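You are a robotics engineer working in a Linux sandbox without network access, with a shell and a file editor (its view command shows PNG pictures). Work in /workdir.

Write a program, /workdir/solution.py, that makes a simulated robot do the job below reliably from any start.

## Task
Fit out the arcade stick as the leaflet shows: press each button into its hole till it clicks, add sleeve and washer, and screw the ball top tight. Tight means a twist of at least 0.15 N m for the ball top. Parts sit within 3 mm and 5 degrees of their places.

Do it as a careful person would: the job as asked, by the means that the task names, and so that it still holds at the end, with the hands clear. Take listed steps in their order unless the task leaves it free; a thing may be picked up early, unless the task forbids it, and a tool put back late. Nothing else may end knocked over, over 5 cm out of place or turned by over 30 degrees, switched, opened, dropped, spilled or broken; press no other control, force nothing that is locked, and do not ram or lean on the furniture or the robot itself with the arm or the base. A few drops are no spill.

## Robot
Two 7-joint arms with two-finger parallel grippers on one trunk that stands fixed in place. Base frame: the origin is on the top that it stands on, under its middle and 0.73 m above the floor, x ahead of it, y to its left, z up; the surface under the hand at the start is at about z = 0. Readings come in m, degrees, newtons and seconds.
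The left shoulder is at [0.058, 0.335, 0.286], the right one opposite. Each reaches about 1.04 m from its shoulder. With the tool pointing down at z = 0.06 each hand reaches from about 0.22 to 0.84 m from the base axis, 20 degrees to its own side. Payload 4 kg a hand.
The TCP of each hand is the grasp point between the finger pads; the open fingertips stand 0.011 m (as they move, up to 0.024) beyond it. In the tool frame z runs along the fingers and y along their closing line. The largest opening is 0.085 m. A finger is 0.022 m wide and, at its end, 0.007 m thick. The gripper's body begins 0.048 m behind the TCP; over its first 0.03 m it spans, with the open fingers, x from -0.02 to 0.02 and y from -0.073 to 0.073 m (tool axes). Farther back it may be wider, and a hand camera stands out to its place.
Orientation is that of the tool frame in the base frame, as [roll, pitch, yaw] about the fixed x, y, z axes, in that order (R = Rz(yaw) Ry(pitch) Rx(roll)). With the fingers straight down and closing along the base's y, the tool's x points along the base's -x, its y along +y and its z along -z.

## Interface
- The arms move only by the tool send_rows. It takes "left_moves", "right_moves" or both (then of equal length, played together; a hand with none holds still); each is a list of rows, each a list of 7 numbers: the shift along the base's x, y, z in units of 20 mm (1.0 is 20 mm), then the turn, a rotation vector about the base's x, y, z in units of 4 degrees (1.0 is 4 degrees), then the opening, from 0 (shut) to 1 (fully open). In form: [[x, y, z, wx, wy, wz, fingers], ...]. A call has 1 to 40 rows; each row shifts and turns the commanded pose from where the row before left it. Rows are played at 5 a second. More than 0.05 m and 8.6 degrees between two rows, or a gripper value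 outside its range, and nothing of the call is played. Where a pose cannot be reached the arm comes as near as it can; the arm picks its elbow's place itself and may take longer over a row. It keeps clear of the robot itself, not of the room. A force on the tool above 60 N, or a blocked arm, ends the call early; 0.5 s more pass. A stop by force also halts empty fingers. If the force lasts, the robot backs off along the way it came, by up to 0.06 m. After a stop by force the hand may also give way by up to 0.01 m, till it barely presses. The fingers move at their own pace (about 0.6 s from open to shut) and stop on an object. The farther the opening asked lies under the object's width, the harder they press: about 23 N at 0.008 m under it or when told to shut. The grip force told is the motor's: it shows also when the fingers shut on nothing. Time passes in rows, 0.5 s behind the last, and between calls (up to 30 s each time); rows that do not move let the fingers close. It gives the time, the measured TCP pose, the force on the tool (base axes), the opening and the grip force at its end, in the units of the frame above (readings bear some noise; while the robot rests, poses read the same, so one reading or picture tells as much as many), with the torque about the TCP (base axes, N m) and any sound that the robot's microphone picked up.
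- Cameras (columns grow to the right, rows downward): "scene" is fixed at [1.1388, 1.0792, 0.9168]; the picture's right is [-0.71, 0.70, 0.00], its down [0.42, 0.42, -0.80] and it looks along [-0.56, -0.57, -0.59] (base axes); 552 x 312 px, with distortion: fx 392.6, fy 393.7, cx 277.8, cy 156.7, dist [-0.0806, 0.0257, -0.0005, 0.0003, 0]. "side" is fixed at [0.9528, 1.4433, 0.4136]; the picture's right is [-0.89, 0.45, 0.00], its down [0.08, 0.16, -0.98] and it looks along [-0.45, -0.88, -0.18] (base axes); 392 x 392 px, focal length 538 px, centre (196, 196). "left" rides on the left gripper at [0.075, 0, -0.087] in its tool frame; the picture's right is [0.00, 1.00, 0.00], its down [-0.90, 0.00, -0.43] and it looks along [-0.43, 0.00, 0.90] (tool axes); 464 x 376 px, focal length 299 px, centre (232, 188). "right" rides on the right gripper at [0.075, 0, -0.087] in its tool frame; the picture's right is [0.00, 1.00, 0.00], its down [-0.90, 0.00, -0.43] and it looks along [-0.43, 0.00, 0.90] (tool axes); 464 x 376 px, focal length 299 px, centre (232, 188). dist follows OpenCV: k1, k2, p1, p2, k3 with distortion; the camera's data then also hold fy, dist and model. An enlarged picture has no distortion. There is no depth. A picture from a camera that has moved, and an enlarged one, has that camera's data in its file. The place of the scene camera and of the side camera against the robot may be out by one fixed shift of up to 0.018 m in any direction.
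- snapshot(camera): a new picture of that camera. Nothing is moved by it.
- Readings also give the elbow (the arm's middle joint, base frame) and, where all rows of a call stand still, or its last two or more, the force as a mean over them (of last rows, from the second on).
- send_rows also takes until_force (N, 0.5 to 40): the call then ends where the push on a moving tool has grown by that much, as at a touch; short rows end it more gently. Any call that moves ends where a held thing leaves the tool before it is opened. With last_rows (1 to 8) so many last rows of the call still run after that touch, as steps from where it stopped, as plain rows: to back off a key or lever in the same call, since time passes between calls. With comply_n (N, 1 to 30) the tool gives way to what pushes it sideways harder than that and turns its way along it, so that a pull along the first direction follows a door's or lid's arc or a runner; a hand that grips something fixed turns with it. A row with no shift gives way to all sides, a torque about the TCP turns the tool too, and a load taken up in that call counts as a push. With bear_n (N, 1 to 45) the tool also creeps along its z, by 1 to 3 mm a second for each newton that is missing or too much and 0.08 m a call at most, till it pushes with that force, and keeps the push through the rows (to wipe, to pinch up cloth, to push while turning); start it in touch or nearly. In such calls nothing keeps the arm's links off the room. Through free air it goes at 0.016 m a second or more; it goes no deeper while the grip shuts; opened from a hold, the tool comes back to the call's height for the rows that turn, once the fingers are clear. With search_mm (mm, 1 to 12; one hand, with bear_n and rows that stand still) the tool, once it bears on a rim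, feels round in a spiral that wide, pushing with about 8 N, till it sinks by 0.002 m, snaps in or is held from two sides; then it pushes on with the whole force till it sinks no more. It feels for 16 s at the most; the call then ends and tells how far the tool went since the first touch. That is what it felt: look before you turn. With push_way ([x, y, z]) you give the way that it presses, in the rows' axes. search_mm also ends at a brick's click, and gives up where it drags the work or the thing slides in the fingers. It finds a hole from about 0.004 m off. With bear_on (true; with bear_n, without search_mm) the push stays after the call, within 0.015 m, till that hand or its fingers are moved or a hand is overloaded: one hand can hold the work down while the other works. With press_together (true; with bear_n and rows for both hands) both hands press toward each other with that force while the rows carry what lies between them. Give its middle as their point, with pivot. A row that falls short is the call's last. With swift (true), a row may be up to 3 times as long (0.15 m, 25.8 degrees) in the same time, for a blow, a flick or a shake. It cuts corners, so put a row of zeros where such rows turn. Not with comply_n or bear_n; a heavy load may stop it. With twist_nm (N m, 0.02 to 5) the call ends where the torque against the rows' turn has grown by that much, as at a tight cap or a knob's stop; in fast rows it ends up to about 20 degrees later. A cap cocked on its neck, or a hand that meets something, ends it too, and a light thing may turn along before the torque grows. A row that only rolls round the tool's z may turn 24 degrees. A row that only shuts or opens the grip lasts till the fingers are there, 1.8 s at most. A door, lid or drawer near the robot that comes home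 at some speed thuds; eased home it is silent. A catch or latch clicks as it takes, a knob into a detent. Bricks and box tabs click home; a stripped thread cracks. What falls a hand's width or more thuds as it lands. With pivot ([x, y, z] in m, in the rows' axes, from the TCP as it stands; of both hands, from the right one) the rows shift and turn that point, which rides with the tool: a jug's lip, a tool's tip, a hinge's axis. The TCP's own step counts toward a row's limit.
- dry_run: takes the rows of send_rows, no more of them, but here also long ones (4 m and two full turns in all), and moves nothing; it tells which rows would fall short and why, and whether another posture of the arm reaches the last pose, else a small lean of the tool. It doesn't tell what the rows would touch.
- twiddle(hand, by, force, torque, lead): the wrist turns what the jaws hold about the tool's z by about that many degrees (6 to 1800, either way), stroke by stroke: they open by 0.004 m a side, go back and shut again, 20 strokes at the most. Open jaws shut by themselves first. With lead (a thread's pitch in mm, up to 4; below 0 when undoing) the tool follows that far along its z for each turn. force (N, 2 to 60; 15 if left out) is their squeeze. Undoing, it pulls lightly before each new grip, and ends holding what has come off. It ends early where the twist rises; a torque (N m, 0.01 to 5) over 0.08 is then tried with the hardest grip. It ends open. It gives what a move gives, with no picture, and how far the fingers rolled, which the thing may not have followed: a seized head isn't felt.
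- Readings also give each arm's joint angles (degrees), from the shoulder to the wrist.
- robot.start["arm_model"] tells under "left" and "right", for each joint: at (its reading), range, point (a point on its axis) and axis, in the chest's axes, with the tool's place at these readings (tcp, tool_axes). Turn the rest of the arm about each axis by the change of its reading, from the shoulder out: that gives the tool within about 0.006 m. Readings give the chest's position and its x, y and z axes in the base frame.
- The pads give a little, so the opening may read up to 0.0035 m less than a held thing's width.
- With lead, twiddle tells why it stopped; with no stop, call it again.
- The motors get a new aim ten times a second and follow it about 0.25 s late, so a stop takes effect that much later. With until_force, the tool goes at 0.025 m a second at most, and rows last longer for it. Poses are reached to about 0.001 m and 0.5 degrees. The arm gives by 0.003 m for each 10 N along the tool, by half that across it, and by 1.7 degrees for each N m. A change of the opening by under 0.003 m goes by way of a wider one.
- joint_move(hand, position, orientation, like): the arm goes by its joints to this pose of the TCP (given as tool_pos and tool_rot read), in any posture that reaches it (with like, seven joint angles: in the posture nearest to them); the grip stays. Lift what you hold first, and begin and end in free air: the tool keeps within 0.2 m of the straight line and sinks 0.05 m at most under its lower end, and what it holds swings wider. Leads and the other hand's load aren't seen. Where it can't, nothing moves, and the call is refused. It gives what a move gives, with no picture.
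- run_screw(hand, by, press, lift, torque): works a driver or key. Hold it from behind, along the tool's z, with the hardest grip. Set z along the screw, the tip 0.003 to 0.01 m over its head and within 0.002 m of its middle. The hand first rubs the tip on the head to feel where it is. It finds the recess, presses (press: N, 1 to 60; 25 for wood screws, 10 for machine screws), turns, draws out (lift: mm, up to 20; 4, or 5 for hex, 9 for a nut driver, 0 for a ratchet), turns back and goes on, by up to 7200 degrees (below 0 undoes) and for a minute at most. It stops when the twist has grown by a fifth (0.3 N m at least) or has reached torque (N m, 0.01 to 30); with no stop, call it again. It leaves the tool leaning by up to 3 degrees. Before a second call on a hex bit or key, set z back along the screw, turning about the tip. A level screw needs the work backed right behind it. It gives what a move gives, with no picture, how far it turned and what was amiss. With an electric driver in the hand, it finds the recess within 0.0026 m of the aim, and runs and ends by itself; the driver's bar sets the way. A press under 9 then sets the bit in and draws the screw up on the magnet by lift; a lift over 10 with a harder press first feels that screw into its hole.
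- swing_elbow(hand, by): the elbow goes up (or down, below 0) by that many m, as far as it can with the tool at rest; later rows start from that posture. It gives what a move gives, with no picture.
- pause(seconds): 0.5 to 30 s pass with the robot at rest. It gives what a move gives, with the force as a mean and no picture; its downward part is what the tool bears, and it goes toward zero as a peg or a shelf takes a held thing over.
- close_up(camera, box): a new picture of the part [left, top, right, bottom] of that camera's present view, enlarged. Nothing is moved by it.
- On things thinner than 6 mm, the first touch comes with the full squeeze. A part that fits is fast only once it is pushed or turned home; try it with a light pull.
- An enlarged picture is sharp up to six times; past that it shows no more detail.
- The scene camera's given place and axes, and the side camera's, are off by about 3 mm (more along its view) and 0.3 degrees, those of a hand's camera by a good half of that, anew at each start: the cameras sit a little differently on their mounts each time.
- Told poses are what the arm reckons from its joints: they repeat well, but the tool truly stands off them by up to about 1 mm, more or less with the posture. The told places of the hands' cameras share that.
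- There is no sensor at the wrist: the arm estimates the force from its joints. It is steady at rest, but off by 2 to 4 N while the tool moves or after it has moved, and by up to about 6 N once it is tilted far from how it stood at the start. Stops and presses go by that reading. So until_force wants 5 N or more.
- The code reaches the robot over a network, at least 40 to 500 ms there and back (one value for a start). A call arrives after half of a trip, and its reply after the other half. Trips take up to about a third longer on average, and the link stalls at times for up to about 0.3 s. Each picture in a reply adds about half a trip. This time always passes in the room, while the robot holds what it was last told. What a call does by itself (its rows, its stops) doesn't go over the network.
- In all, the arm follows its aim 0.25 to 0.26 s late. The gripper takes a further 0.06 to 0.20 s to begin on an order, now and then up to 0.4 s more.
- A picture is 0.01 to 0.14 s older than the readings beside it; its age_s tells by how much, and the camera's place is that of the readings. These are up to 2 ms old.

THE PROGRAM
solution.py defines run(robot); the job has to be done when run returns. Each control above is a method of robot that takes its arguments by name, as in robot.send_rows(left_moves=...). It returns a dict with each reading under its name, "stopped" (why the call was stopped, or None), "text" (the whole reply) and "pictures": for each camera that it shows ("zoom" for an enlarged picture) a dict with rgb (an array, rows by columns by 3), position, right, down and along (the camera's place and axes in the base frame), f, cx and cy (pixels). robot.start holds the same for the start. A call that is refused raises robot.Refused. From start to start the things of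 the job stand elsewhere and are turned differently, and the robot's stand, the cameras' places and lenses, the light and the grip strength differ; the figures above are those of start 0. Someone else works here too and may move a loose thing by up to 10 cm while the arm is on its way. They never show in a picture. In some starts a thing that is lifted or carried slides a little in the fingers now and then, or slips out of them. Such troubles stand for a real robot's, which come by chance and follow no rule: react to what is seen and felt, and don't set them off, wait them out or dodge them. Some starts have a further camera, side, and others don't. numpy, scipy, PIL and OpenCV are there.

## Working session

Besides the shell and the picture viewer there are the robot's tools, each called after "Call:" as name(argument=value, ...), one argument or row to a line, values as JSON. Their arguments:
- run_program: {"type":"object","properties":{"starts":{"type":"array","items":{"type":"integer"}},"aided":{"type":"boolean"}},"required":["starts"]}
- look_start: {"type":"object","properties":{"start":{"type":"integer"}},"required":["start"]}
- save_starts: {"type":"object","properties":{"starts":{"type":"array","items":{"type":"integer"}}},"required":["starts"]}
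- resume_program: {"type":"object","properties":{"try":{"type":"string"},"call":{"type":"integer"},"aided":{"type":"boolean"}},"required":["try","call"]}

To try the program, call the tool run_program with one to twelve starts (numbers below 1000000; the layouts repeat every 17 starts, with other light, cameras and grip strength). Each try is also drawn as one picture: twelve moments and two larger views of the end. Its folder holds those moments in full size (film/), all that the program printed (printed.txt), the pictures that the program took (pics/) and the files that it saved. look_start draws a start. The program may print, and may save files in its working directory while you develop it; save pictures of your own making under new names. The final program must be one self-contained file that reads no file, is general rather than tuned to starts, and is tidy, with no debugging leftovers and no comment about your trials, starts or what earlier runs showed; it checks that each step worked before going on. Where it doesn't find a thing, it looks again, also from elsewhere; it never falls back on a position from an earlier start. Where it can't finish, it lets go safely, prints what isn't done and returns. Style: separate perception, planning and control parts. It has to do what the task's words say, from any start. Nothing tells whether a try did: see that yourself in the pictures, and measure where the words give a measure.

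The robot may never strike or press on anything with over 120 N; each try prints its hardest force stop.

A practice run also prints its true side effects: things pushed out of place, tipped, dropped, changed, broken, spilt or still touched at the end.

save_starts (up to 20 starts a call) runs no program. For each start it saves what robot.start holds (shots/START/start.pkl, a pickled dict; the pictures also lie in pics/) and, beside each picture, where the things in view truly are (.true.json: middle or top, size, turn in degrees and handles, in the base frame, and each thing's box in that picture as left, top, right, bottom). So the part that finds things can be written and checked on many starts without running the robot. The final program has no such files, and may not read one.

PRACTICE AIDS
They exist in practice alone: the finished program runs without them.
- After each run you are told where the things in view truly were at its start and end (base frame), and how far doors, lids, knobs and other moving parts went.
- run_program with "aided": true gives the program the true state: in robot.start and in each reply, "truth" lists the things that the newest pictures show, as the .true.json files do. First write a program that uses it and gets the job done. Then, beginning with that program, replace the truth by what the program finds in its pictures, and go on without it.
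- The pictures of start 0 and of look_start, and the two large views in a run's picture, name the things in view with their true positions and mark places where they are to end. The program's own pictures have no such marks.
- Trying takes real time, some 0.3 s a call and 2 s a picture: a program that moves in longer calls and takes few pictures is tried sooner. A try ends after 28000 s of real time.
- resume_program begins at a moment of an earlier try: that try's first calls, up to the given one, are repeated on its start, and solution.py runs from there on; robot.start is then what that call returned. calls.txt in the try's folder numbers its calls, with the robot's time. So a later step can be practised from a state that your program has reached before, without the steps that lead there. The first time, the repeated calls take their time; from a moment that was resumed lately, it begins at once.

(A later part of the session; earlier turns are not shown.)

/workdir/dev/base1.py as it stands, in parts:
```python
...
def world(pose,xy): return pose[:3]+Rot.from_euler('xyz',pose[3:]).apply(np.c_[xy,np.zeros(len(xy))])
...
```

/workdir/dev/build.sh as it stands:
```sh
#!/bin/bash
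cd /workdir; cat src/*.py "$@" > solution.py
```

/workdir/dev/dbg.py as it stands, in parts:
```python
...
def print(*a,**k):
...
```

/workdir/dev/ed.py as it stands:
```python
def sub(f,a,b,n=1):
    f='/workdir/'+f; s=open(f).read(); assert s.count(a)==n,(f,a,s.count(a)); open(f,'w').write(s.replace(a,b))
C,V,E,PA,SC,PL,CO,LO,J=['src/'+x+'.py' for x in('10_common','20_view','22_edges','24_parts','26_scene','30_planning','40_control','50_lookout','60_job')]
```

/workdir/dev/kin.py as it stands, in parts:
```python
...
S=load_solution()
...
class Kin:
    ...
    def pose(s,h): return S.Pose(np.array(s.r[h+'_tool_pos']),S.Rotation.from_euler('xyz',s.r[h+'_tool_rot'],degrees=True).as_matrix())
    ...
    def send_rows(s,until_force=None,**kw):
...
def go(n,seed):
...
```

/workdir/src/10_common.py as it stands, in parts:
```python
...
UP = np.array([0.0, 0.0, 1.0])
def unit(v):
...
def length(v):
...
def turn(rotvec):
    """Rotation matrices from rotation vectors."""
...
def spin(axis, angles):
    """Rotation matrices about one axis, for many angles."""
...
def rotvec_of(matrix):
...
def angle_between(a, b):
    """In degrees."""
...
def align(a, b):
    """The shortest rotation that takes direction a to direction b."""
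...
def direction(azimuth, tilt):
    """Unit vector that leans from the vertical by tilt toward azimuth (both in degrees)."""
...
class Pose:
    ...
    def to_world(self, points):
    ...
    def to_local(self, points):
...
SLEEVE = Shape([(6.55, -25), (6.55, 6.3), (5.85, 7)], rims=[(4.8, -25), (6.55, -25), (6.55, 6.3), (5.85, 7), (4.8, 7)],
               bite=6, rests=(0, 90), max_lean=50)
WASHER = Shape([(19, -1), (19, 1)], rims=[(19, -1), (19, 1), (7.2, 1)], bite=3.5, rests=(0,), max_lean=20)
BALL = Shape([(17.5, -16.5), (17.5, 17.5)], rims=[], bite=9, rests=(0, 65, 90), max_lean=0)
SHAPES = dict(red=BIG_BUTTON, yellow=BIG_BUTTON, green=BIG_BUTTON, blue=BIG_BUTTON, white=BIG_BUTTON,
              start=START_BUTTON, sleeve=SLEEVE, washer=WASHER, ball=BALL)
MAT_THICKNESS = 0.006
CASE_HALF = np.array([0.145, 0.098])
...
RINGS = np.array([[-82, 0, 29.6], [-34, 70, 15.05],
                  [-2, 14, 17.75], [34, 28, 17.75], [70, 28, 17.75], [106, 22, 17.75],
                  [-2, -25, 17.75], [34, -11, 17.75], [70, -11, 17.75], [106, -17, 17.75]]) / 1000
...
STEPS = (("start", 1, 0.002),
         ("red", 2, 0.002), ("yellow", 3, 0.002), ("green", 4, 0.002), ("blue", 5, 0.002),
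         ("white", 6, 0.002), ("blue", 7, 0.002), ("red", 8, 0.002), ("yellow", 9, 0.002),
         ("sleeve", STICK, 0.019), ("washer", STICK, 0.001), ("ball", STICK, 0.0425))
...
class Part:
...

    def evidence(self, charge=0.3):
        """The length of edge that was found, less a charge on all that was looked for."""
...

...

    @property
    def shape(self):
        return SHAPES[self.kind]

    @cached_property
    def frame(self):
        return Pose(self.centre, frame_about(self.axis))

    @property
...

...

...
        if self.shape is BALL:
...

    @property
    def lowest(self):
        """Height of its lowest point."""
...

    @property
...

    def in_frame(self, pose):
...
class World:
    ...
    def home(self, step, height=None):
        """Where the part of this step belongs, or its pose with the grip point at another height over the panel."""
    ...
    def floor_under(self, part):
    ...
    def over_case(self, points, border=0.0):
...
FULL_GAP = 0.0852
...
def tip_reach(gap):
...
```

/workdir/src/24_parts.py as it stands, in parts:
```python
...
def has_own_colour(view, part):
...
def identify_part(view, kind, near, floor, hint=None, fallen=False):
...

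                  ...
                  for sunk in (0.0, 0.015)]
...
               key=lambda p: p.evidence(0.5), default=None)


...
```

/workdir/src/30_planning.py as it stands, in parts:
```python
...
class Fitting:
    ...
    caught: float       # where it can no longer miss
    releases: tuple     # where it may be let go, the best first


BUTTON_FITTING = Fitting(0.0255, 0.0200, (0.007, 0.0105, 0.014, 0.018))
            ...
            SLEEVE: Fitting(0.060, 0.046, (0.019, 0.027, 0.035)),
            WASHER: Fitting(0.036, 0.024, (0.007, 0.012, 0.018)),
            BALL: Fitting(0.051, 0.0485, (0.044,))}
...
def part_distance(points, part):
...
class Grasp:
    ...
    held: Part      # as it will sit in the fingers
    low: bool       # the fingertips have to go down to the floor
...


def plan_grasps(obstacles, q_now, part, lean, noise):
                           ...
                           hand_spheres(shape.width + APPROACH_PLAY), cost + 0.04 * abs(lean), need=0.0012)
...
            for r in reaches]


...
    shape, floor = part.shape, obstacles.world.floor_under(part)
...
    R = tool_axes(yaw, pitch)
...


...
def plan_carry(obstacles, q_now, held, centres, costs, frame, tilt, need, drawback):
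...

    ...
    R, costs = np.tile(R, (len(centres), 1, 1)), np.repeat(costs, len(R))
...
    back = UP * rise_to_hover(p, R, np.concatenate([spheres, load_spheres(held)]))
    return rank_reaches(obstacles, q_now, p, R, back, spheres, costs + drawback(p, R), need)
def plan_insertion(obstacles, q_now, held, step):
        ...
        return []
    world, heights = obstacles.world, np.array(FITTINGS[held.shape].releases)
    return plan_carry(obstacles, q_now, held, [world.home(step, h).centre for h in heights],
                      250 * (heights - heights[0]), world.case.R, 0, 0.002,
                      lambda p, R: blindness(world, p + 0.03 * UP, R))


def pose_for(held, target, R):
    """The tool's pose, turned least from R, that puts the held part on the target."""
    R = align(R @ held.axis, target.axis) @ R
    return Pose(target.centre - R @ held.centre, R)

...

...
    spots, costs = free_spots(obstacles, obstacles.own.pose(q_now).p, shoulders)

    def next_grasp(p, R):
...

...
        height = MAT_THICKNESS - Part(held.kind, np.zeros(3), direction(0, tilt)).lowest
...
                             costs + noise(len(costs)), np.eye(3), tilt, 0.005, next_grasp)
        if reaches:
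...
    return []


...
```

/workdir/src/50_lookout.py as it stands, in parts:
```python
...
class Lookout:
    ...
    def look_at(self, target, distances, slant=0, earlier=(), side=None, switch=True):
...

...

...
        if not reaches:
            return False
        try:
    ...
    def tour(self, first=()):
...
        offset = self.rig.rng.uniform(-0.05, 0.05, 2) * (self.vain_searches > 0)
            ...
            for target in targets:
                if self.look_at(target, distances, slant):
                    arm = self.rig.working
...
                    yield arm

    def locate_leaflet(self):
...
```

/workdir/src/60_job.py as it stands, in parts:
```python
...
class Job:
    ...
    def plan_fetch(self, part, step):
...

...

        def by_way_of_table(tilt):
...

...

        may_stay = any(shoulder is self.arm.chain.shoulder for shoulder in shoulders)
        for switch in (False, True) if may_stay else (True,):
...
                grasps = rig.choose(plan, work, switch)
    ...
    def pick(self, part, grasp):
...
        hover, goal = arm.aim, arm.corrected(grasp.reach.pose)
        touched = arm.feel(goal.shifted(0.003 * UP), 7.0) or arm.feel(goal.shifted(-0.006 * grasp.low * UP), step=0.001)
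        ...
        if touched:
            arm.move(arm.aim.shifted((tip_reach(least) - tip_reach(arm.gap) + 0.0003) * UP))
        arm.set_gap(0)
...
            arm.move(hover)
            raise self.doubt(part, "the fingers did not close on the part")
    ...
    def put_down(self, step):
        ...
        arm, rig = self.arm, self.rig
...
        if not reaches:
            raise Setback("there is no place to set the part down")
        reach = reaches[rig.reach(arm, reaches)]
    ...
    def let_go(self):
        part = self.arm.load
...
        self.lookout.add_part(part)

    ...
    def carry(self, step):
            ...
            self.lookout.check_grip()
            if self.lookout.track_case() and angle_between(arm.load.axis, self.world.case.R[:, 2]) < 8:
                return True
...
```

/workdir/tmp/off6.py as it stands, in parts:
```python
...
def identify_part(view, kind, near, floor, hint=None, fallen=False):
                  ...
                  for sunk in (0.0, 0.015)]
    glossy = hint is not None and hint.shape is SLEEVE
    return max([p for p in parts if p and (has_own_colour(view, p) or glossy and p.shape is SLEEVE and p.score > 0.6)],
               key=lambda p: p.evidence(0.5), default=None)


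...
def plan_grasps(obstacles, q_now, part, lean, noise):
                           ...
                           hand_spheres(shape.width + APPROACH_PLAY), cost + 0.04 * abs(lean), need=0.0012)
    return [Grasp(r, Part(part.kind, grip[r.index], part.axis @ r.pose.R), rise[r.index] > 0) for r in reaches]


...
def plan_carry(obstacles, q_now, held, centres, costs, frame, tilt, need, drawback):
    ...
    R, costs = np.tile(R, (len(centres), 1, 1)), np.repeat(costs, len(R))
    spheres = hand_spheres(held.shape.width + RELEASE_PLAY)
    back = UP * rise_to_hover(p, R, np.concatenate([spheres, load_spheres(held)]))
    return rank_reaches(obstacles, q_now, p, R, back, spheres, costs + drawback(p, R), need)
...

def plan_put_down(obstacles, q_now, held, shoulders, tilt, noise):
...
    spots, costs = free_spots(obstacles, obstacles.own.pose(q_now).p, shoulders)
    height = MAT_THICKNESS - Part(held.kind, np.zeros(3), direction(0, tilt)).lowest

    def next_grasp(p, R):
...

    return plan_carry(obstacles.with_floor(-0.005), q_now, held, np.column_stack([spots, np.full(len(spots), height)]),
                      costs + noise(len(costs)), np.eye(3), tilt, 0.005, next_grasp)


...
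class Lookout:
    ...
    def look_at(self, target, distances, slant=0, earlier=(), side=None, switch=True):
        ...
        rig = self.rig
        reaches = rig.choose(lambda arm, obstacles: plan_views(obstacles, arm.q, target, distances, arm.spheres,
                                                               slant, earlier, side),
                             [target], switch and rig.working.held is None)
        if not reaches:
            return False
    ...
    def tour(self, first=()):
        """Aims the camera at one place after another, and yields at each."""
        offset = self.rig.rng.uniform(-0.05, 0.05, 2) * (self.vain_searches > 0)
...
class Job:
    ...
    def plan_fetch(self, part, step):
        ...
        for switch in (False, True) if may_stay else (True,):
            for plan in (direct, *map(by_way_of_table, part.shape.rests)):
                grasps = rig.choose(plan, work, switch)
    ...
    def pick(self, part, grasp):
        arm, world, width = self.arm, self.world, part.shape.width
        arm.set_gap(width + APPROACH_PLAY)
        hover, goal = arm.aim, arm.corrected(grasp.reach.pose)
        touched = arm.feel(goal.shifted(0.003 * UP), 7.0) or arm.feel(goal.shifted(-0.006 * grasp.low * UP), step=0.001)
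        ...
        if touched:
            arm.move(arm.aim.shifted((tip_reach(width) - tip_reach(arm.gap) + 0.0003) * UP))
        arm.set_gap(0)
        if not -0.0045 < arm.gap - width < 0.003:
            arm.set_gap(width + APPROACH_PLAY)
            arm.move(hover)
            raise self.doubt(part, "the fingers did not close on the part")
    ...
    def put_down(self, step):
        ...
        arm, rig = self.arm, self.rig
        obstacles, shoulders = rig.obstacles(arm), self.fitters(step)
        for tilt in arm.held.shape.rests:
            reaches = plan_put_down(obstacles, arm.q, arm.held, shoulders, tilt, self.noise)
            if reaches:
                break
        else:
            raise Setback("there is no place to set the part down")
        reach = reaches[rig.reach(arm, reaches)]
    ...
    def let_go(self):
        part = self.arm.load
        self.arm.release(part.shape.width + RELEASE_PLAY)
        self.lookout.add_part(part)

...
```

View /workdir/tmp/a.png

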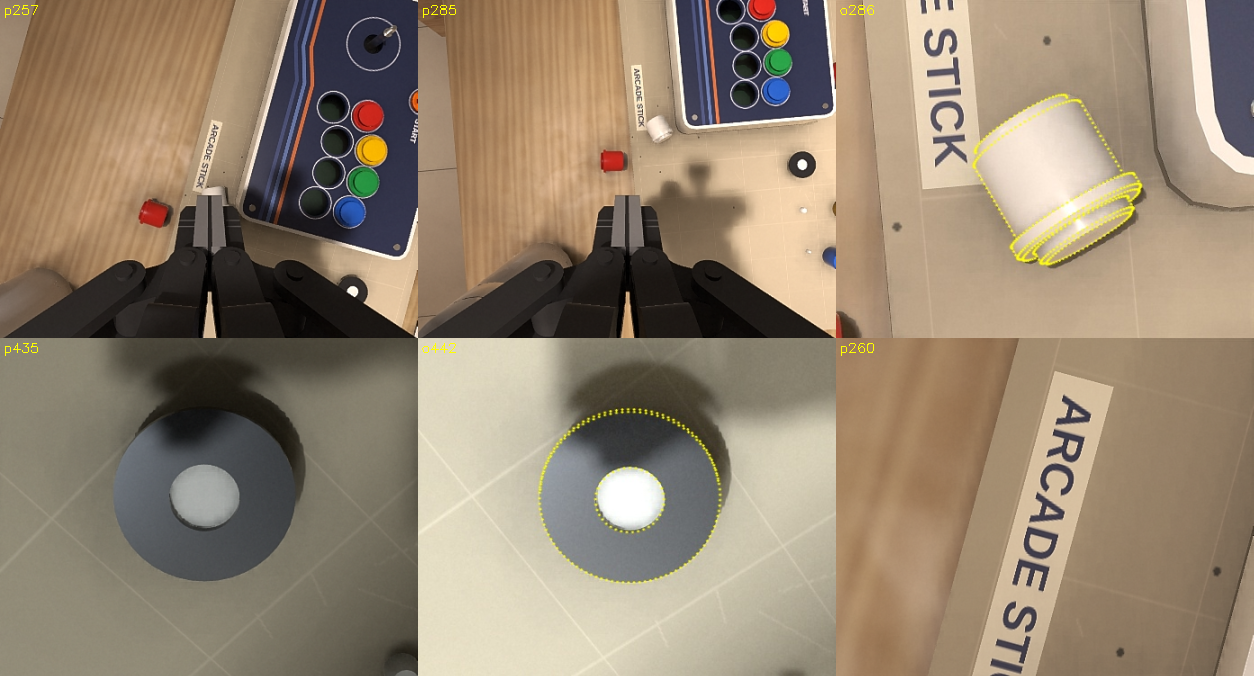

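```bash
cd /workdir && python3 - <<'E'
import sys; sys.path.insert(0,'dev')
from ed import *
sub(C,'''    @property
    def lowest(self):
        """Height of its lowest point."""
        if self.shape is BALL:
            return self.centre[2] - BALL.radius
        side = np.hypot(*self.axis[:2])
        return self.centre[2] + min(h * self.axis[2] - r * side for r, h in self.shape.profile)
''','''    def overhang(self, way):
        """How far it stands out from its grip point in a direction."""
        if self.shape is BALL:
            return BALL.radius
        along = self.axis @ way
        return (self.shape.profile @ [np.sqrt(max(1 - along ** 2, 0)), along]).max()

    @property
    def lowest(self):
        """Height of its lowest point."""
        return self.centre[2] - self.overhang(-UP)

    @property
    def span(self):
        """Its extent along y, which for a held part is the fingers' closing line."""
        return self.overhang([0, 1, 0]) + self.overhang([0, -1, 0])
''')
sub(PA,'''    glossy = hint is not None and hint.shape is SLEEVE
    return max([p for p in parts if p and (has_own_colour(view, p) or glossy and p.shape is SLEEVE and p.score > 0.6)],
               key=lambda p: p.evidence(0.5), default=None)
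''','''    glossy = hint.kind if hint and hint.shape in (SLEEVE, WASHER) else None
    return max([p for p in parts if p and (has_own_colour(view, p) or p.kind == glossy and p.score > 0.6)],
               key=lambda p: p.evidence(0.5), default=None)
''')
sub(PL,'''    low: bool       # the fingertips have to go down to the floor
''','''    low: bool       # the fingertips have to go down to the floor
    widths: tuple   # the least and the most that the fingers may close on
''')
sub(PL,'''    return [Grasp(r, Part(part.kind, grip[r.index], part.axis @ r.pose.R), rise[r.index] > 0) for r in reaches]
''','''    return [Grasp(r, Part(part.kind, grip[r.index], part.axis @ r.pose.R), rise[r.index] > 0, (shape.width,) * 2)
            for r in reaches]


def plan_pinch(obstacles, q_now, part, can_follow, noise):
    """Ways to pinch a part from above whichever way it lies, only to get it out of a tight place."""
    shape, floor = part.shape, obstacles.world.floor_under(part)
    widths = (1.6 * shape.radius, max(Part(part.kind, part.centre, direction(90, t)).span for t in range(0, 91, 5)))
    yaw, pitch, aside = (x.ravel() for x in np.meshgrid(np.arange(0, 360, 10), (0, 18, -18, 36, -36), (0, -6, 6)))
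    R = tool_axes(yaw, pitch)
    p = part.middle + R[:, :, 0] * aside[:, None] / 1000 - R[:, :, 2] * (tip_reach(shape.width) - 0.008)
    spheres = hand_spheres(widths[1] + APPROACH_PLAY)
    rise = np.maximum(floor + 0.002 - lowest_point(p, R, np.concatenate([spheres, hand_spheres(shape.width)])), 0)
    p = p + rise[:, None] * UP
    oblique = np.abs(np.sin(2 * np.radians(angle_between(R[:, :, 1], part.axis)))) * (shape is not BALL)
    cost = 0.04 * np.abs(pitch) + 0.15 * np.abs(aside) + 4 * oblique + noise(len(p))
    reaches = rank_reaches(obstacles.without(part).with_floor(-0.02), q_now, p, R, UP * rise_to_hover(p, R, spheres),
                           spheres, cost, need=0.0012)
    grasps = [Grasp(r, part.in_frame(r.pose), rise[r.index] > 0, widths) for r in reaches]
    return grasps if grasps and can_follow(grasps[0].held, grasps[0].reach.hover) else []
''')
sub(PL,"    spheres = hand_spheres(held.shape.width + RELEASE_PLAY)\n","    spheres = hand_spheres(held.span + RELEASE_PLAY)\n")
sub(PL,'''def plan_put_down(obstacles, q_now, held, shoulders, tilt, noise):
    """Ways to set the held part down at a tilt, so that an arm can take it again."""
    spots, costs = free_spots(obstacles, obstacles.own.pose(q_now).p, shoulders)
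    height = MAT_THICKNESS - Part(held.kind, np.zeros(3), direction(0, tilt)).lowest
''','''def plan_put_down(obstacles, q_now, held, shoulders, tilts, noise):
    """Ways to set the held part down at the first of the tilts that the grip allows, for an arm to take it again."""
    spots, costs = free_spots(obstacles, obstacles.own.pose(q_now).p, shoulders)
''')
sub(PL,'''    return plan_carry(obstacles.with_floor(-0.005), q_now, held, np.column_stack([spots, np.full(len(spots), height)]),
                      costs + noise(len(costs)), np.eye(3), tilt, 0.005, next_grasp)
''','''    for tilt in tilts:
        height = MAT_THICKNESS - Part(held.kind, np.zeros(3), direction(0, tilt)).lowest
        reaches = plan_carry(obstacles.with_floor(-0.005), q_now, held, np.c_[spots, np.full(len(spots), height)],
                             costs + noise(len(costs)), np.eye(3), tilt, 0.005, next_grasp)
        if reaches:
            return reaches
    return []
''')
sub(J,'''        def by_way_of_table(tilt):
            return lambda arm, obstacles: plan_pick(
                obstacles, arm.q, part, 135 if tilt else 90,
                lambda held, q: plan_put_down(obstacles.without(part), q, held, shoulders, tilt, self.noise), self.noise)
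''','''        def to_table(obstacles, *tilts):
            return lambda held, q: plan_put_down(obstacles.without(part), q, held, shoulders, tilts, self.noise)

        def by_way_of_table(tilt):
            return lambda arm, obstacles: plan_pick(obstacles, arm.q, part, 135 if tilt else 90,
                                                    to_table(obstacles, tilt), self.noise)

        def into_the_open(arm, obstacles):
            return plan_pinch(obstacles, arm.q, part, to_table(obstacles, *part.shape.rests, part.tilt), self.noise)
''')
sub(J,"for plan in (direct, *map(by_way_of_table, part.shape.rests)):","for plan in (direct, *map(by_way_of_table, part.shape.rests), into_the_open):")
sub(J,'''        arm, world, width = self.arm, self.world, part.shape.width
        arm.set_gap(width + APPROACH_PLAY)
''','''        arm, world, (least, most) = self.arm, self.world, grasp.widths
        arm.set_gap(most + APPROACH_PLAY)
''')
sub(J,"(tip_reach(width) - tip_reach(arm.gap) + 0.0003)","(tip_reach(least) - tip_reach(arm.gap) + 0.0003)")
sub(J,'''        if not -0.0045 < arm.gap - width < 0.003:
            arm.set_gap(width + APPROACH_PLAY)
''','''        if not least - 0.0045 < arm.gap < most + 0.003:
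            arm.set_gap(most + APPROACH_PLAY)
''')
sub(J,'''        obstacles, shoulders = rig.obstacles(arm), self.fitters(step)
        for tilt in arm.held.shape.rests:
            reaches = plan_put_down(obstacles, arm.q, arm.held, shoulders, tilt, self.noise)
            if reaches:
                break
        else:
''','''        reaches = plan_put_down(rig.obstacles(arm), arm.q, arm.held, self.fitters(step),
                                (*arm.held.shape.rests, arm.load.tilt), self.noise)
        if not reaches:
''')
sub(J,"        self.arm.release(part.shape.width + RELEASE_PLAY)\n","        self.arm.release(max(self.arm.gap, part.shape.width) + RELEASE_PLAY)\n")
sub(LO,'''        reaches = rig.choose(lambda arm, obstacles: plan_views(obstacles, arm.q, target, distances, arm.spheres,
                                                               slant, earlier, side),
                             [target], switch and rig.working.held is None)
''','''
        def plan(arm, obstacles):
            spheres = np.concatenate([arm.spheres, hand_spheres(FULL_GAP)])
            return plan_views(obstacles, arm.q, target, distances, spheres, slant, earlier, side)

        reaches = rig.choose(plan, [target], switch and rig.working.held is None)
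''')
sub(LO,'''                if self.look_at(target, distances, slant):
                    yield self.rig.working
''','''                if self.look_at(target, distances, slant):
                    arm = self.rig.working
                    if arm.held is None and arm.gap < FULL_GAP - 0.005:
                        arm.set_gap(FULL_GAP)
                    yield arm
''')
sub(LO,'"""Aims the camera at one place after another, and yields at each."""','"""Aims the camera at one place after another, and yields at each with empty fingers out of its way."""')
E
cat dev/kin.py dev/fake.py
```

```text
"""Kinematic run of the whole job with perfect perception."""
import sys,time,traceback; sys.path.insert(0,'/workdir/dev')
from fake import *
np.set_printoptions(precision=3,suppress=True,linewidth=200)
S=load_solution()
AZ={(0,'green'):123,(1,'red'):180,(1,'sleeve'):0,(5,'white'):137,(5,'blue'):135,(10,'red'):-4,(14,'start'):-132}
class Kin:
    class Refused(Exception): pass
    def __init__(s,n,seed):
        s.start=start_of(n); s.w=S.true_world(s.start['truth']); s.r=dict(s.start); s.held=None; s.n=0; s.log=[]; rng=np.random.default_rng(seed)
        for i,p in enumerate(s.w.loose):
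            if p.tilt>5:
                a=S.direction(AZ.get((n,p.kind),rng.uniform(0,360)) if not seed else rng.uniform(0,360),p.tilt); s.w.loose[i]=S.Part(p.kind,p.middle-a*(p.shape.top+p.shape.bottom)/2,a)
        if seed:
            for i,p in enumerate(s.w.loose):
                if rng.random()<0.3:
                    a=S.direction(rng.uniform(0,360),rng.choice([p.shape.rests[-1],180 if p.kind!='washer' else 0],p=[.8,.2])); q=S.Part(p.kind,p.middle-a*(p.shape.top+p.shape.bottom)/2,a)
                    s.w.loose[i]=S.Part(p.kind,q.centre+[0,0,0.006-q.lowest],a)
        s.parts=list(s.w.loose); s.chains={h:S.Arm(s,h).chain for h in('left','right')}
    def pose(s,h): return S.Pose(np.array(s.r[h+'_tool_pos']),S.Rotation.from_euler('xyz',s.r[h+'_tool_rot'],degrees=True).as_matrix())
    def put(s,h,P,q):
        s.r=dict(s.r); s.r[h+'_tool_pos']=P.p; s.r[h+'_tool_rot']=S.Rotation.from_matrix(P.R).as_euler('xyz',degrees=True); s.r[h+'_joint angles']=np.degrees(q); s.r['text']=''; s.r['stopped']=None
    def joint_move(s,hand,position,orientation,like):
        s.n+=1; s.r['t']+=1+np.abs(np.array(like)-s.r[hand+'_joint angles']).max()/20
        s.put(hand,S.Pose(np.array(position),S.Rotation.from_euler('xyz',orientation,degrees=True).as_matrix()),np.radians(like)); return s.r
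    def send_rows(s,until_force=None,**kw):
        h='left' if 'left_moves' in kw else 'right'; rows=np.array(kw[h+'_moves']); s.n+=1; s.r['t']+=0.5+0.2*len(rows); assert len(rows)<=40
        for row in rows:
            assert S.length(row[:3])*0.02<0.05 and S.length(row[3:6])*4<8.6
            P=s.pose(h); P=S.Pose(P.p+row[:3]*0.02,S.turn(np.radians(row[3:6]*4))@P.R)
            q,ok=s.chains[h].track(np.radians(s.r[h+'_joint angles'])[None],P.p[None],P.R[None])
            if not ok[0] or s.chains[h].slack(q)[0]<0:
                s.r=dict(s.r,text='out of reach',stopped=None); s.log.append('OUT OF REACH'); return s.r
            s.put(h,P,q[0]); g=s.r[h+'_finger_gap']
            if until_force:
                hit=None; low=S.lowest_point(P.p[None],P.R[None],S.hand_spheres(g))[0]
                if s.held:
                    L=s.held.out_of_frame(P)
                    if L.lowest<0.0061 or (L.kind=='ball' and s.w.over_case(L.centre) and L.centre[2]<0.1055): hit=''
                elif low<s.floor(P)+0.0001: hit=''
                elif g<0.002 and low<0.0665: hit='\nheard: snap'
                if hit is not None: s.r.update(stopped='touch',text="row's line"+hit); return s.r
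        want=rows[-1,6]*S.FULL_GAP; P=s.pose(h)
        if s.held and want>0.005:
            L=s.held.out_of_frame(P); s.held=None; s.parts.append(L); s.log.append('in' if s.w.over_case(L.centre) else 'down%d'%L.tilt)
        if not s.held and want<0.001:
            for p in s.parts:
                l=P.to_local(p.centre)
                if abs(l[0])<0.011 and abs(l[1])<0.005 and 0<l[2]<0.026 and not s.w.over_case(p.centre):
                    s.held=p.in_frame(P); s.parts.remove(p); s.log.append('%s:%s%d/%d'%(h[0],p.kind,p.tilt,S.angle_between(s.held.axis,-S.UP))); break
        s.r[h+'_finger_gap']=s.held.shape.width if s.held and want<0.005 else want
        return s.r
    def floor(s,P): return s.w.floor_under(min(s.parts,key=lambda p:S.length(p.centre-P.p))) if s.parts and not s.w.over_case(P.p) else 0
    def twiddle(s,hand,**k):
        s.held=None; s.r=dict(s.r,text='fingers rolled: 10 rose to the torque'); s.r[hand+'_finger_gap']=0.045; return s.r
    def pic(s,c):
        P=s.pose(c); A=S.CAMERA_AXES@P.R.T
        return dict(s.start['pictures'][c],position=P.to_world(S.CAMERA_PLACE),right=A[0],down=A[1],along=A[2])
    def snapshot(s,camera): return dict(text='',pictures={camera:s.pic(camera)})
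    def close_up(s,camera,box): return dict(text='',pictures={'zoom':s.pic(camera)})
def go(n,seed):
    K=Kin(n,seed); w=K.w
    S.find_leaflet=lambda v:w.leaflet
    S.refine_leaflet=lambda v,f:f
    S.find_case=lambda v,m:w.case if v.sees(w.case.p[None])[0] else None
    S.fit_case=lambda v,c,m,*a:(w.case,m+1e-9*(len(v)>1),0.9 if all(v and x.inside(x.project(c.to_world(S.RINGS*[1,1,0]))).any() for x in v) else 0)
    def spots(v,h):
        o={}
        for p in K.parts:
            if v.sees(p.middle[None],0.005)[0] and not w.over_case(p.centre): o.setdefault(p.kind,[]).append(p.middle)
        return o
    S.spot_parts=spots
    def ident(v,k,near,floor,hint=None,fallen=False):
        c=[p for p in K.parts if p.kind==k and S.length(p.middle-near)<0.02]
        if c and not v.sees(c[0].middle[None])[0]: K.log.append('HIDDEN'); return None
        return S.Part(k,c[0].centre,c[0].axis if k!='ball' else S.UP,0.9) if c else None
    S.identify_part=ident
    S.match_held=lambda v,h:K.held
    S.match_part=lambda v,g,*a:g[0]
    def hole(v,b):
        a=[p for p in K.parts if p.kind=='ball'][0].axis
        return a if S.angle_between(-a,v.eye-b.centre)<70 else None
    S.find_hole=hole
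    def table(v):
        g=np.array([w.leaflet.to_world([u,x,0]) for u in np.arange(-0.26,0.27,0.02) for x in np.arange(-0.31,-0.05,0.02)])
        return list(w.cloth)*2,[x[:2] for x in g if not w.over_case(x,0.03) and min(S.length((x-p.centre)[:2]) for p in w.loose)>0.045]
    S.map_table=table
    t=time.time()
    try: S.Job(K).run()
    except Exception: traceback.print_exc()
    print('L',n,'sim %.0f calls %d cpu %.0f'%(K.r['t'],K.n,time.time()-t),' '.join(x for x in K.log if x!='in'),flush=True)
for a in sys.argv[1:] if __name__=='__main__' else ():
    n,_,seed=a.partition(':'); go(int(n),int(seed or 0))
"""Kinematic stand-in for quick planner checks."""
import pickle,sys,numpy as np,time
def load_solution(path=None):
    import glob,os
    if path is None:
        path='/workdir/tmp/off%d.py'%(os.getpid()%8); open(path,'w').write(''.join(open(f).read() for f in sorted(glob.glob('/workdir/src/*.py'))+['/workdir/dev/hooks.py']))
    import types; m=types.ModuleType('sol'); sys.modules['sol']=m; exec(compile(open(path).read(),path,'exec'),m.__dict__); return m
def start_of(s):
    import json
    d=pickle.load(open(f'/workdir/shots/{s}/start.pkl','rb')); th={}
    import glob
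    T=json.load(open(f'/workdir/shots/{s}/pics/000_scene.true.json'))['things']
    for f in glob.glob(f'/workdir/shots/{s}/pics/*.true.json'):
        for t in json.load(open(f))['things']:
            if t['name'] not in [x['name'] for x in T]: T.append(t)
    d['truth']=T; return d
class Fake:
    class Refused(Exception): pass
    def __init__(s,S,start):
        s.S=S; s.start=start_of(start); s.r=dict(s.start); s.r['text']=''; s.r['pictures']={}
    def joint_move(s,hand,position,orientation,like):
        s.r=dict(s.r); s.r['t']+=1+np.abs(np.array(like)-s.r[hand+'_joint angles']).max()/20
        s.r[hand+'_tool_pos']=position; s.r[hand+'_tool_rot']=orientation; s.r[hand+'_joint angles']=like; return s.r
    def pic(s,c):
        if c not in('left','right'): return s.start['pictures'][c]
        S=s.S; R=S.Rotation.from_euler('xyz',s.r[c+'_tool_rot'],degrees=True).as_matrix(); A=S.CAMERA_AXES@R.T
        return dict(s.start['pictures'][c],position=s.r[c+'_tool_pos']+R@S.CAMERA_PLACE,right=A[0],down=A[1],along=A[2])
    def snapshot(s,camera): return dict(text='',pictures={camera:s.pic(camera)})
    def close_up(s,camera,box): return dict(text='',pictures={'zoom':s.pic(camera)})
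```

```bash
cd /workdir && cat > dev/fall.py <<'E'
import sys; sys.path.insert(0,'/workdir/dev')
args=sys.argv[1:]; sys.argv=sys.argv[:1]
from kin import *
from collections import Counter
def trial(n,rng,where):
    K=Kin(n,0); J=S.Job(K); w=J.world; T=K.w
    w.case,w.leaflet=T.case,T.leaflet; w.cloth=list(T.cloth)*2
    k=rng.integers(12); step=S.STEPS[k]; loose=list(T.loose)
    for s in S.STEPS[:k+1]:
        loose.remove([p for p in loose if p.kind==s[0]][0])
    w.fitted=[w.home(s).in_frame(w.case) for s in S.STEPS[:k]]; w.loose=loose
    g=np.array([w.leaflet.to_world([u,x,0]) for u in np.arange(-0.26,0.27,0.02) for x in np.arange(-0.31,-0.05,0.02)])
    w.level=[x[:2] for x in g if not w.over_case(x,0.03) and min([1]+[S.length((x-p.centre)[:2]) for p in loose])>0.045]; w.table=[x[:2] for x in g]
    sh=S.SHAPES[step[0]]
    tilt=0 if sh is S.WASHER else rng.uniform(0,180) if sh is S.BALL else rng.choice([0,sh.rests[-1],180],p=[.15,.7,.15])
    a=S.direction(rng.uniform(0,360),tilt); p=S.Part(step[0],np.zeros(3),a)
    for _ in range(200):
        if where=='wall':
            ax=rng.integers(2); sg=rng.choice([-1,1]); l=np.r_[rng.uniform(-1,1,2)*S.CASE_HALF,0]; nrm=w.case.R[:,ax]*sg
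            l[ax]=sg*(S.CASE_HALF[ax]+p.overhang(-nrm)+rng.uniform(0.0005,0.012)); c=w.case.to_world(l); c[2]=0.006-p.lowest
        elif where=='top':
            c=w.case.to_world(np.r_[rng.uniform(-0.92,0.92,2)*S.CASE_HALF,-p.lowest])
        else:
            c=w.leaflet.to_world([rng.uniform(-0.3,0.4),rng.uniform(-0.42,-0.01),0.004-p.lowest])
            if w.over_case(c,0.03) or S.length(c[:2])<0.1 or S.length(c[:2]-[0.058,0.335])<0.1: continue
        q=S.Part(step[0],c,a)
        if all(S.part_distance(q.middle,o)>sh.radius+0.003 for o in w.parts) and (where!='top' or S.length(w.case.to_local(q.middle)[:2]-S.RINGS[0,:2])>0.024) and w.leaflet.to_local(q.middle)[1]<-0.012: break
    w.loose.append(q); J.rig.park(J.rig.idle,[w.case.p])
    try:
        gr,direct=J.plan_fetch(q,step); res='direct' if direct else 'pinch' if gr[0].widths[0]!=gr[0].widths[1] else 'table'
        res+='' if J.arm.name=='left' else '-R'
    except S.Setback:
        res='NONE'; print('  none L',n,where,q.kind,'tilt %.0f'%q.tilt,'at',q.centre.round(3),'case-local',w.case.to_local(q.centre).round(3),(a@w.case.R).round(2),'leaf',w.leaflet.to_local(q.centre).round(2),flush=True)
    return res
for where in args:
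    rng=np.random.default_rng(1); c=Counter(trial(n%17,rng,where) for n in range(68)); print(where,dict(c),flush=True)
E
export OMP_NUM_THREADS=1 OPENBLAS_NUM_THREADS=1; echo wall top free | xargs -n1 -P2 timeout 280 python3 -u dev/fall.py 2>&1 | cut -c1-200 | tail -40
```

```text
  none L 16 wall sleeve tilt 90 at [0.791 0.371 0.013] case-local [ 0.155 -0.091 -0.045] [-0.21 -0.98  0.  ] leaf [-0.3  -0.04  0.01]
top {'table': 27, 'direct': 40, 'pinch': 1}
  none L 1 wall yellow tilt 86 at [0.158 0.354 0.023] case-local [-0.178  0.06  -0.035] [-0.47 -0.88  0.07] leaf [ 0.02 -0.38  0.02]
wall {'pinch': 31, 'pinch-R': 1, 'table': 28, 'direct': 5, 'direct-R': 1, 'NONE': 2}
free {'pinch': 13, 'table': 46, 'direct': 9}
```

```bash
cd /workdir && cat > dev/drop.py <<'E'
# dev: let each part fall once, to practise the recovery
SEARCHES_PER_STEP=2
_carry=Job.carry; _dropped=set()
def _drop(self,step):
    if step in _dropped: return _carry(self,step)
    _dropped.add(step); arm=self.arm; w=self.world
    rng=np.random.default_rng([self.done,int(abs(w.case.p[0])*1e6),int(abs(SPY.start['left_tool_pos'][0])*1e4)])
    for _ in range(30):
        l=rng.uniform(-1,1,2)*(CASE_HALF+0.035)
        if step[0]=='start' and l[0]>-0.03 and abs(l[1])<0.07 and l[0]<0.13: continue
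        p=w.case.to_world([*l,0])*[1,1,0]+0.16*UP
        R=spin(UP,np.radians(np.arange(0,360,30)))@arm.pose.R
        rs=rank_reaches(self.rig.obstacles(arm),arm.q,np.tile(p,(len(R),1)),R,np.zeros(3),arm.spheres,need=0.01)
        if rs: break
    self.rig.travel(arm,[r.hover for r in rs])
    a=rng.uniform(0,6.3); sh=[0.5*np.cos(a),0.5*np.sin(a),0]; tw=list(rng.uniform(-1.3,1.3,2))+[0]
    SPY.send_rows(**{arm.name+'_moves':[[*map(float,sh+tw),0.0]]*2+[[*map(float,sh+tw),1.0]]*3+[[0.]*6+[1.]]*3})
    arm.reading=SPY.send_rows(**{arm.name+'_moves':[[0.]*6+[0.]]*4}); arm.aim=arm.pose; arm.opening=0.0
    raise Slipped('DROP at %s, slipped out'%(l*1000).round())
Job.carry=_drop
_take=Job.take_step
def _goon(self,step):
    n=SPY.n; ok=_take(self,step)
    print('== step',self.done+1,step[0],'ok' if ok else 'FAILED','calls',SPY.n-n)
    if not ok:
        if self.arm.held is not None: return False
        self.lost_at=None
        if len(self.world.fitted)==self.done: self.world.fitted.append(Part(step[0],np.array([0.1,0,-0.03]),UP))
    return True
Job.take_step=_goon
E
sed -i 's/abs(l\[0\])<0.011 and abs(l\[1\])<0.005 and 0<l\[2\]<0.026 and not/(abs(l[0])<0.011 and abs(l[1])<0.005 and 0<l[2]<0.026 or S.length(P.to_local(p.middle)-[0,0,0.015])<0.012) and not/; s/s.held.shape.width if s.held/s.held.span if s.held/' dev/kin.py
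export OMP_NUM_THREADS=1 OPENBLAS_NUM_THREADS=1; echo 3:1 12:2 16:3 9:4 | xargs -n1 -P2 timeout 280 python3 -u dev/kin.py 2>&1 | tail -20 | cut -c1-420; dev/build.sh dev/hooks.py dev/dbg.py dev/drop.py && python3 -c "import solution"
```

```text
The arcade stick is fitted out.
L 3 sim 818 calls 422 cpu 50 l:start0/0 l:red0/19 l:yellow0/0 l:green0/19 l:blue0/0 l:white0/0 l:blue86/44 down0 l:blue0/0 l:red85/102 down85 l:red85/71 down86 l:red86/44 down0 l:red0/0 l:yellow0/0 l:sleeve0/0 l:washer0/0 l:ball90/72 down65 l:ball65/10 down0 l:ball0/0
Not done: washer, ball
L 12 sim 1140 calls 573 cpu 101 l:start86/45 down0 l:start0/9 l:red0/0 l:yellow0/0 l:green86/45 down0 l:green0/0 l:blue0/0 l:white0/0 l:blue0/0 l:red0/0 l:yellow0/0 l:sleeve180/131 down90 l:sleeve90/44 l:washer0/0 down0 l:washer0/0 down0 l:washer0/0 down0 l:washer0/0 down0 l:washer0/0 down0 l:washer0/0 down0 l:washer0/0 down0 l:washer0/0 down0 l:washer0/0 down0 l:washer0/0 down0 l:washer0/0 down0 l:washer0/0 down0 l:
The arcade stick is fitted out.
L 16 sim 928 calls 474 cpu 54 l:start86/44 down0 l:start0/0 l:red0/0 l:yellow0/19 l:green0/0 l:blue0/0 l:white0/0 l:blue78/29 l:red86/44 down0 l:red0/0 l:yellow180/131 down85 l:yellow85/44 down0 l:yellow0/0 l:sleeve90/72 down89 l:sleeve89/57 down0 l:sleeve0/0 l:washer0/0 l:ball180/132 down90 l:ball90/44 down0 l:ball0/0
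The arcade stick is fitted out.
L 9 sim 621 calls 338 cpu 31 l:start86/44 down0 l:start0/0 l:red0/18 l:yellow0/9 l:green0/0 l:blue0/0 l:white14/0 l:blue0/0 l:red0/0 l:yellow86/45 down0 l:yellow0/0 l:sleeve0/0 l:washer0/0 l:ball0/0
```

```bash
cd /workdir && cat > tmp/w1.py <<'E'
import sys; sys.path.insert(0,'/workdir/dev')
from kin import *
for n in (1,11,12,6,0):
    K=Kin(n,0); J=S.Job(K); w=J.world; T=K.w
    w.case,w.leaflet=T.case,T.leaflet
    w.fitted=[w.home(s).in_frame(w.case) for s in S.STEPS[:10]]
    J.rig.park(J.rig.idle,[w.case.p])
    for k in (9,10,11):
        st=S.STEPS[k]; w.fitted=[w.home(s).in_frame(w.case) for s in S.STEPS[:k]]; o=[]
        for arm in (J.rig.working,J.rig.idle):
            ob=J.rig.obstacles(arm,other_posture=np.zeros(7))
            for lean in (0,5,-5,10,-10,19,-19):
                r=S.plan_insertion(ob,arm.q,S.plain_grip(st[0],lean),st)
                o.append('%s%d:%s'%(arm.name[0],lean,'%.1f'%r[0].cost if r else '-'))
        print(n,st[0],w.home(st).centre,' '.join(o))
E
OMP_NUM_THREADS=1 python3 tmp/w1.py
```

```text
1 sleeve [0.263  0.3988 0.077 ] l0:5.0 l5:2.9 l-5:2.7 l10:2.7 l-10:2.0 l19:2.6 l-19:1.9 r0:- r5:- r-5:- r10:4.6 r-10:4.8 r19:3.0 r-19:2.6
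1 washer [0.263  0.3988 0.059 ] l0:5.8 l5:3.4 l-5:3.5 l10:3.0 l-10:2.3 l19:3.6 l-19:2.9 r0:- r5:- r-5:- r10:4.7 r-10:4.8 r19:4.3 r-19:3.6
1 ball [0.263  0.3988 0.1005] l0:2.5 l5:1.7 l-5:0.9 l10:- l-10:- l19:- l-19:- r0:- r5:- r-5:- r10:- r-10:- r19:- r-19:-
11 sleeve [0.2386 0.24   0.077 ] l0:- l5:3.6 l-5:3.5 l10:2.7 l-10:2.3 l19:2.6 l-19:2.3 r0:2.5 r5:2.6 r-5:2.4 r10:2.4 r-10:2.4 r19:2.3 r-19:2.4
11 washer [0.2386 0.24   0.059 ] l0:- l5:4.3 l-5:4.1 l10:3.0 l-10:2.7 l19:3.6 l-19:3.3 r0:2.6 r5:2.9 r-5:2.7 r10:3.0 r-10:2.8 r19:3.3 r-19:3.4
11 ball [0.2386 0.24   0.1005] l0:3.2 l5:1.5 l-5:1.4 l10:- l-10:- l19:- l-19:- r0:1.3 r5:1.2 r-5:1.2 r10:- r-10:- r19:- r-19:-
12 sleeve [0.2331 0.2291 0.077 ] l0:- l5:3.3 l-5:2.9 l10:2.3 l-10:2.0 l19:2.2 l-19:1.8 r0:2.4 r5:2.6 r-5:2.3 r10:2.5 r-10:2.3 r19:2.1 r-19:2.3
12 washer [0.2331 0.2291 0.059 ] l0:- l5:3.9 l-5:3.6 l10:2.7 l-10:2.3 l19:3.3 l-19:2.8 r0:2.4 r5:2.8 r-5:2.5 r10:2.9 r-10:2.6 r19:3.2 r-19:3.3
12 ball [0.2331 0.2291 0.1005] l0:2.8 l5:1.3 l-5:0.9 l10:- l-10:- l19:- l-19:- r0:1.2 r5:1.2 r-5:1.1 r10:- r-10:- r19:- r-19:-
6 sleeve [0.3516 0.2755 0.077 ] l0:1.9 l5:2.0 l-5:1.8 l10:2.3 l-10:1.7 l19:2.2 l-19:1.7 r0:2.2 r5:2.1 r-5:2.2 r10:2.0 r-10:2.2 r19:2.0 r-19:2.2
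6 washer [0.3516 0.2755 0.059 ] l0:2.0 l5:2.3 l-5:2.0 l10:2.6 l-10:2.1 l19:3.2 l-19:2.7 r0:2.3 r5:2.3 r-5:2.4 r10:2.3 r-10:2.5 r19:3.0 r-19:3.2
6 ball [0.3516 0.2755 0.1005] l0:0.7 l5:0.8 l-5:0.6 l10:- l-10:- l19:- l-19:- r0:1.0 r5:0.9 r-5:1.1 r10:- r-10:- r19:- r-19:-
0 sleeve [0.6012 0.4823 0.077 ] l0:1.6 l5:1.6 l-5:1.6 l10:1.6 l-10:1.7 l19:1.7 l-19:1.9 r0:- r5:- r-5:- r10:- r-10:- r19:- r-19:-
0 washer [0.6012 0.4823 0.059 ] l0:1.7 l5:1.8 l-5:1.9 l10:1.9 l-10:2.0 l19:2.7 l-19:2.9 r0:- r5:- r-5:- r10:- r-10:- r19:- r-19:-
0 ball [0.6012 0.4823 0.1005] l0:0.4 l5:0.4 l-5:0.5 l10:- l-10:- l19:- l-19:- r0:- r5:- r-5:- r10:- r-10:- r19:- r-19:-
```

```bash
cd /workdir && python3 - <<'E'
import sys; sys.path.insert(0,'dev')
from ed import *
sub(PL,'''    releases: tuple     # where it may be let go, the best first
''','''    releases: tuple     # where it may be let go, the best first
    tilts: tuple = (0,)     # degrees by which it may be askew
''')
sub(PL,"WASHER: Fitting(0.036, 0.024, (0.007, 0.012, 0.018)),","WASHER: Fitting(0.036, 0.024, (0.007, 0.012, 0.018), tilts=(0, 6)),")
sub(PL,'''    world, heights = obstacles.world, np.array(FITTINGS[held.shape].releases)
    return plan_carry(obstacles, q_now, held, [world.home(step, h).centre for h in heights],
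                      250 * (heights - heights[0]), world.case.R, 0, 0.002,
                      lambda p, R: blindness(world, p + 0.03 * UP, R))
''','''    world, heights = obstacles.world, np.array(FITTINGS[held.shape].releases)
    for tilt in FITTINGS[held.shape].tilts:
        reaches = plan_carry(obstacles, q_now, held, [world.home(step, h).centre for h in heights],
                             250 * (heights - heights[0]), world.case.R, tilt, 0.002,
                             lambda p, R: blindness(world, p + 0.03 * UP, R))
        if reaches:
            return reaches
    return []
''')
sub(PL,'''    R = align(R @ held.axis, target.axis) @ R
    return Pose''','''    askew = rotvec_of(align(R @ held.axis, target.axis))
    R = turn(unit(askew) * max(length(askew) - np.radians(FITTINGS[held.shape].tilts[-1]), 0)) @ R
    return Pose''')
sub(J,"angle_between(arm.load.axis, self.world.case.R[:, 2]) < 8:","angle_between(arm.load.axis, self.world.case.R[:, 2]) < 9:")
E
export OMP_NUM_THREADS=1 OPENBLAS_NUM_THREADS=1; echo 12:2 11:5 | xargs -n1 -P2 timeout 280 python3 -u dev/kin.py 2>&1 | tail -20 | cut -c1-420; dev/build.sh dev/hooks.py dev/dbg.py dev/drop.py && python3 -c "import solution"
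```

```text
The arcade stick is fitted out.
L 12 sim 763 calls 390 cpu 43 l:start86/45 down0 l:start0/9 l:red0/0 l:yellow0/0 l:green86/45 down0 l:green0/0 l:blue0/0 l:white0/0 l:blue0/0 l:red0/0 l:yellow0/0 l:sleeve180/131 down90 l:sleeve90/44 l:washer0/0 l:ball90/45 down0 l:ball0/0
Not done: green, blue, white, blue, red, yellow, sleeve, washer, ball
L 11 sim 665 calls 336 cpu 89 l:start0/9 l:red0/0 l:yellow0/0 l:green180/132 down85 l:green85/72 down85 l:green85/72 down85 l:green85/72 down85 l:green85/72 down85 l:green85/72 down85 l:green85/72 down85 l:green85/72 down86 l:green86/72 down85 l:green85/72 down85 l:green85/72 down86 l:green86/72 down86 l:green86/72 down85 l:green85/72 down85 l:green85/72 down85 l:green85/72 down85
```

```bash
cd /workdir && cat > tmp/w2.py <<'E'
import sys; sys.path.insert(0,'/workdir/dev')
from kin import *
f=S.Job.plan_fetch; seen=[]
def g(self,part,step):
    r=f(self,part,step)
    if part.kind=='green':
        ob=self.rig.obstacles(self.arm)
        print(part.centre,part.axis,[(l,len(S.plan_grasps(ob,self.arm.q,part,l,self.noise))) for l in (29,-29,45,-45,57,-57)],'level',len(self.world.level))
        for l in (45,-45,57,-57):
            G=S.plan_grasps(ob,self.arm.q,part,l,self.noise)
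            if G: print('  down',l,len(S.plan_put_down(ob.without(part),G[0].reach.hover,G[0].held,self.fitters(step),(0,),self.noise)))
        seen.append(1)
        if len(seen)>7: print([(p.kind,p.centre.round(2)) for p in self.world.loose]); print(S.free_spots(ob,part.centre,self.fitters(step))); sys.exit()
    return r
S.Job.plan_fetch=g
go(11,5)
E
OMP_NUM_THREADS=1 python3 tmp/w2.py | cut -c1-600
```

```text
[ 0.387  -0.26    0.0119] [ 0.  0. -1.] [(29, 0), (-29, 0), (45, 0), (-45, 0), (57, 0), (-57, 0)] level 471
[ 0.387  -0.26    0.0119] [ 0.  0. -1.] [(29, 0), (-29, 0), (45, 0), (-45, 0), (57, 0), (-57, 0)] level 471
[ 0.392  -0.11    0.0219] [ 0.6675 -0.7413  0.0698] [(29, 0), (-29, 0), (45, 0), (-45, 0), (57, 0), (-57, 0)] level 471
[ 0.392  -0.11    0.0219] [ 0.6675 -0.7413  0.0698] [(29, 0), (-29, 0), (45, 0), (-45, 0), (57, 0), (-57, 0)] level 471
[ 0.392  -0.11    0.0219] [ 0.6675 -0.7413  0.0698] [(29, 0), (-29, 0), (45, 0), (-45, 0), (57, 0), (-57, 0)] level 471
[ 0.392  -0.11    0.0219] [ 0.6675 -0.7413  0.0698] [(29, 0), (-29, 0), (45, 0), (-45, 0), (57, 0), (-57, 0)] level 471
[ 0.392  -0.11    0.0219] [ 0.6675 -0.7413  0.0698] [(29, 0), (-29, 0), (45, 0), (-45, 0), (57, 0), (-57, 0)] level 471
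[ 0.392  -0.11    0.0219] [ 0.6675 -0.7413  0.0698] [(29, 0), (-29, 0), (45, 0), (-45, 0), (57, 0), (-57, 0)] level 471
[('washer', array([ 0.44, -0.05,  0.02])), ('yellow', array([ 0.52, -0.28,  0.03])), ('blue', array([ 0.22, -0.06,  0.03])), ('white', array([ 0.33, -0.04,  0.01])), ('ball', array([ 0.52, -0.18,  0.02])), ('sleeve', array([ 0.41, -0.17,  0.03])), ('blue', array([ 0.21, -0.22,  0.03])), ('red', array([ 0.16, -0.2 ,  0.02])), ('green', array([ 0.39, -0.11,  0.02]))]
(array([[ 0.292, -0.11 ],
       [ 0.312, -0.172],
       [ 0.392,  0.01 ],
       [ 0.272, -0.15 ],
       [ 0.352,  0.03 ],
       [ 0.432,  0.03 ],
       [ 0.452, -0.13 ],
       [ 0.392,  0.05 ],
       [ 0.312,  0.03 ],
       [ 0.472,  0.03 ],
       [ 0.27 ,  0.01 ],
       [ 0.352,  0.07 ],
       [ 0.272, -0.19 ],
       [ 0.312,  0.07 ]]), array([0.4   , 0.4049, 0.48  , 0.506 , 0.5824, 0.5824, 0.6356, 0.64  , 0.645 , 0.645 , 0.6845, 0.7376, 0.7478, 0.7879]))
```

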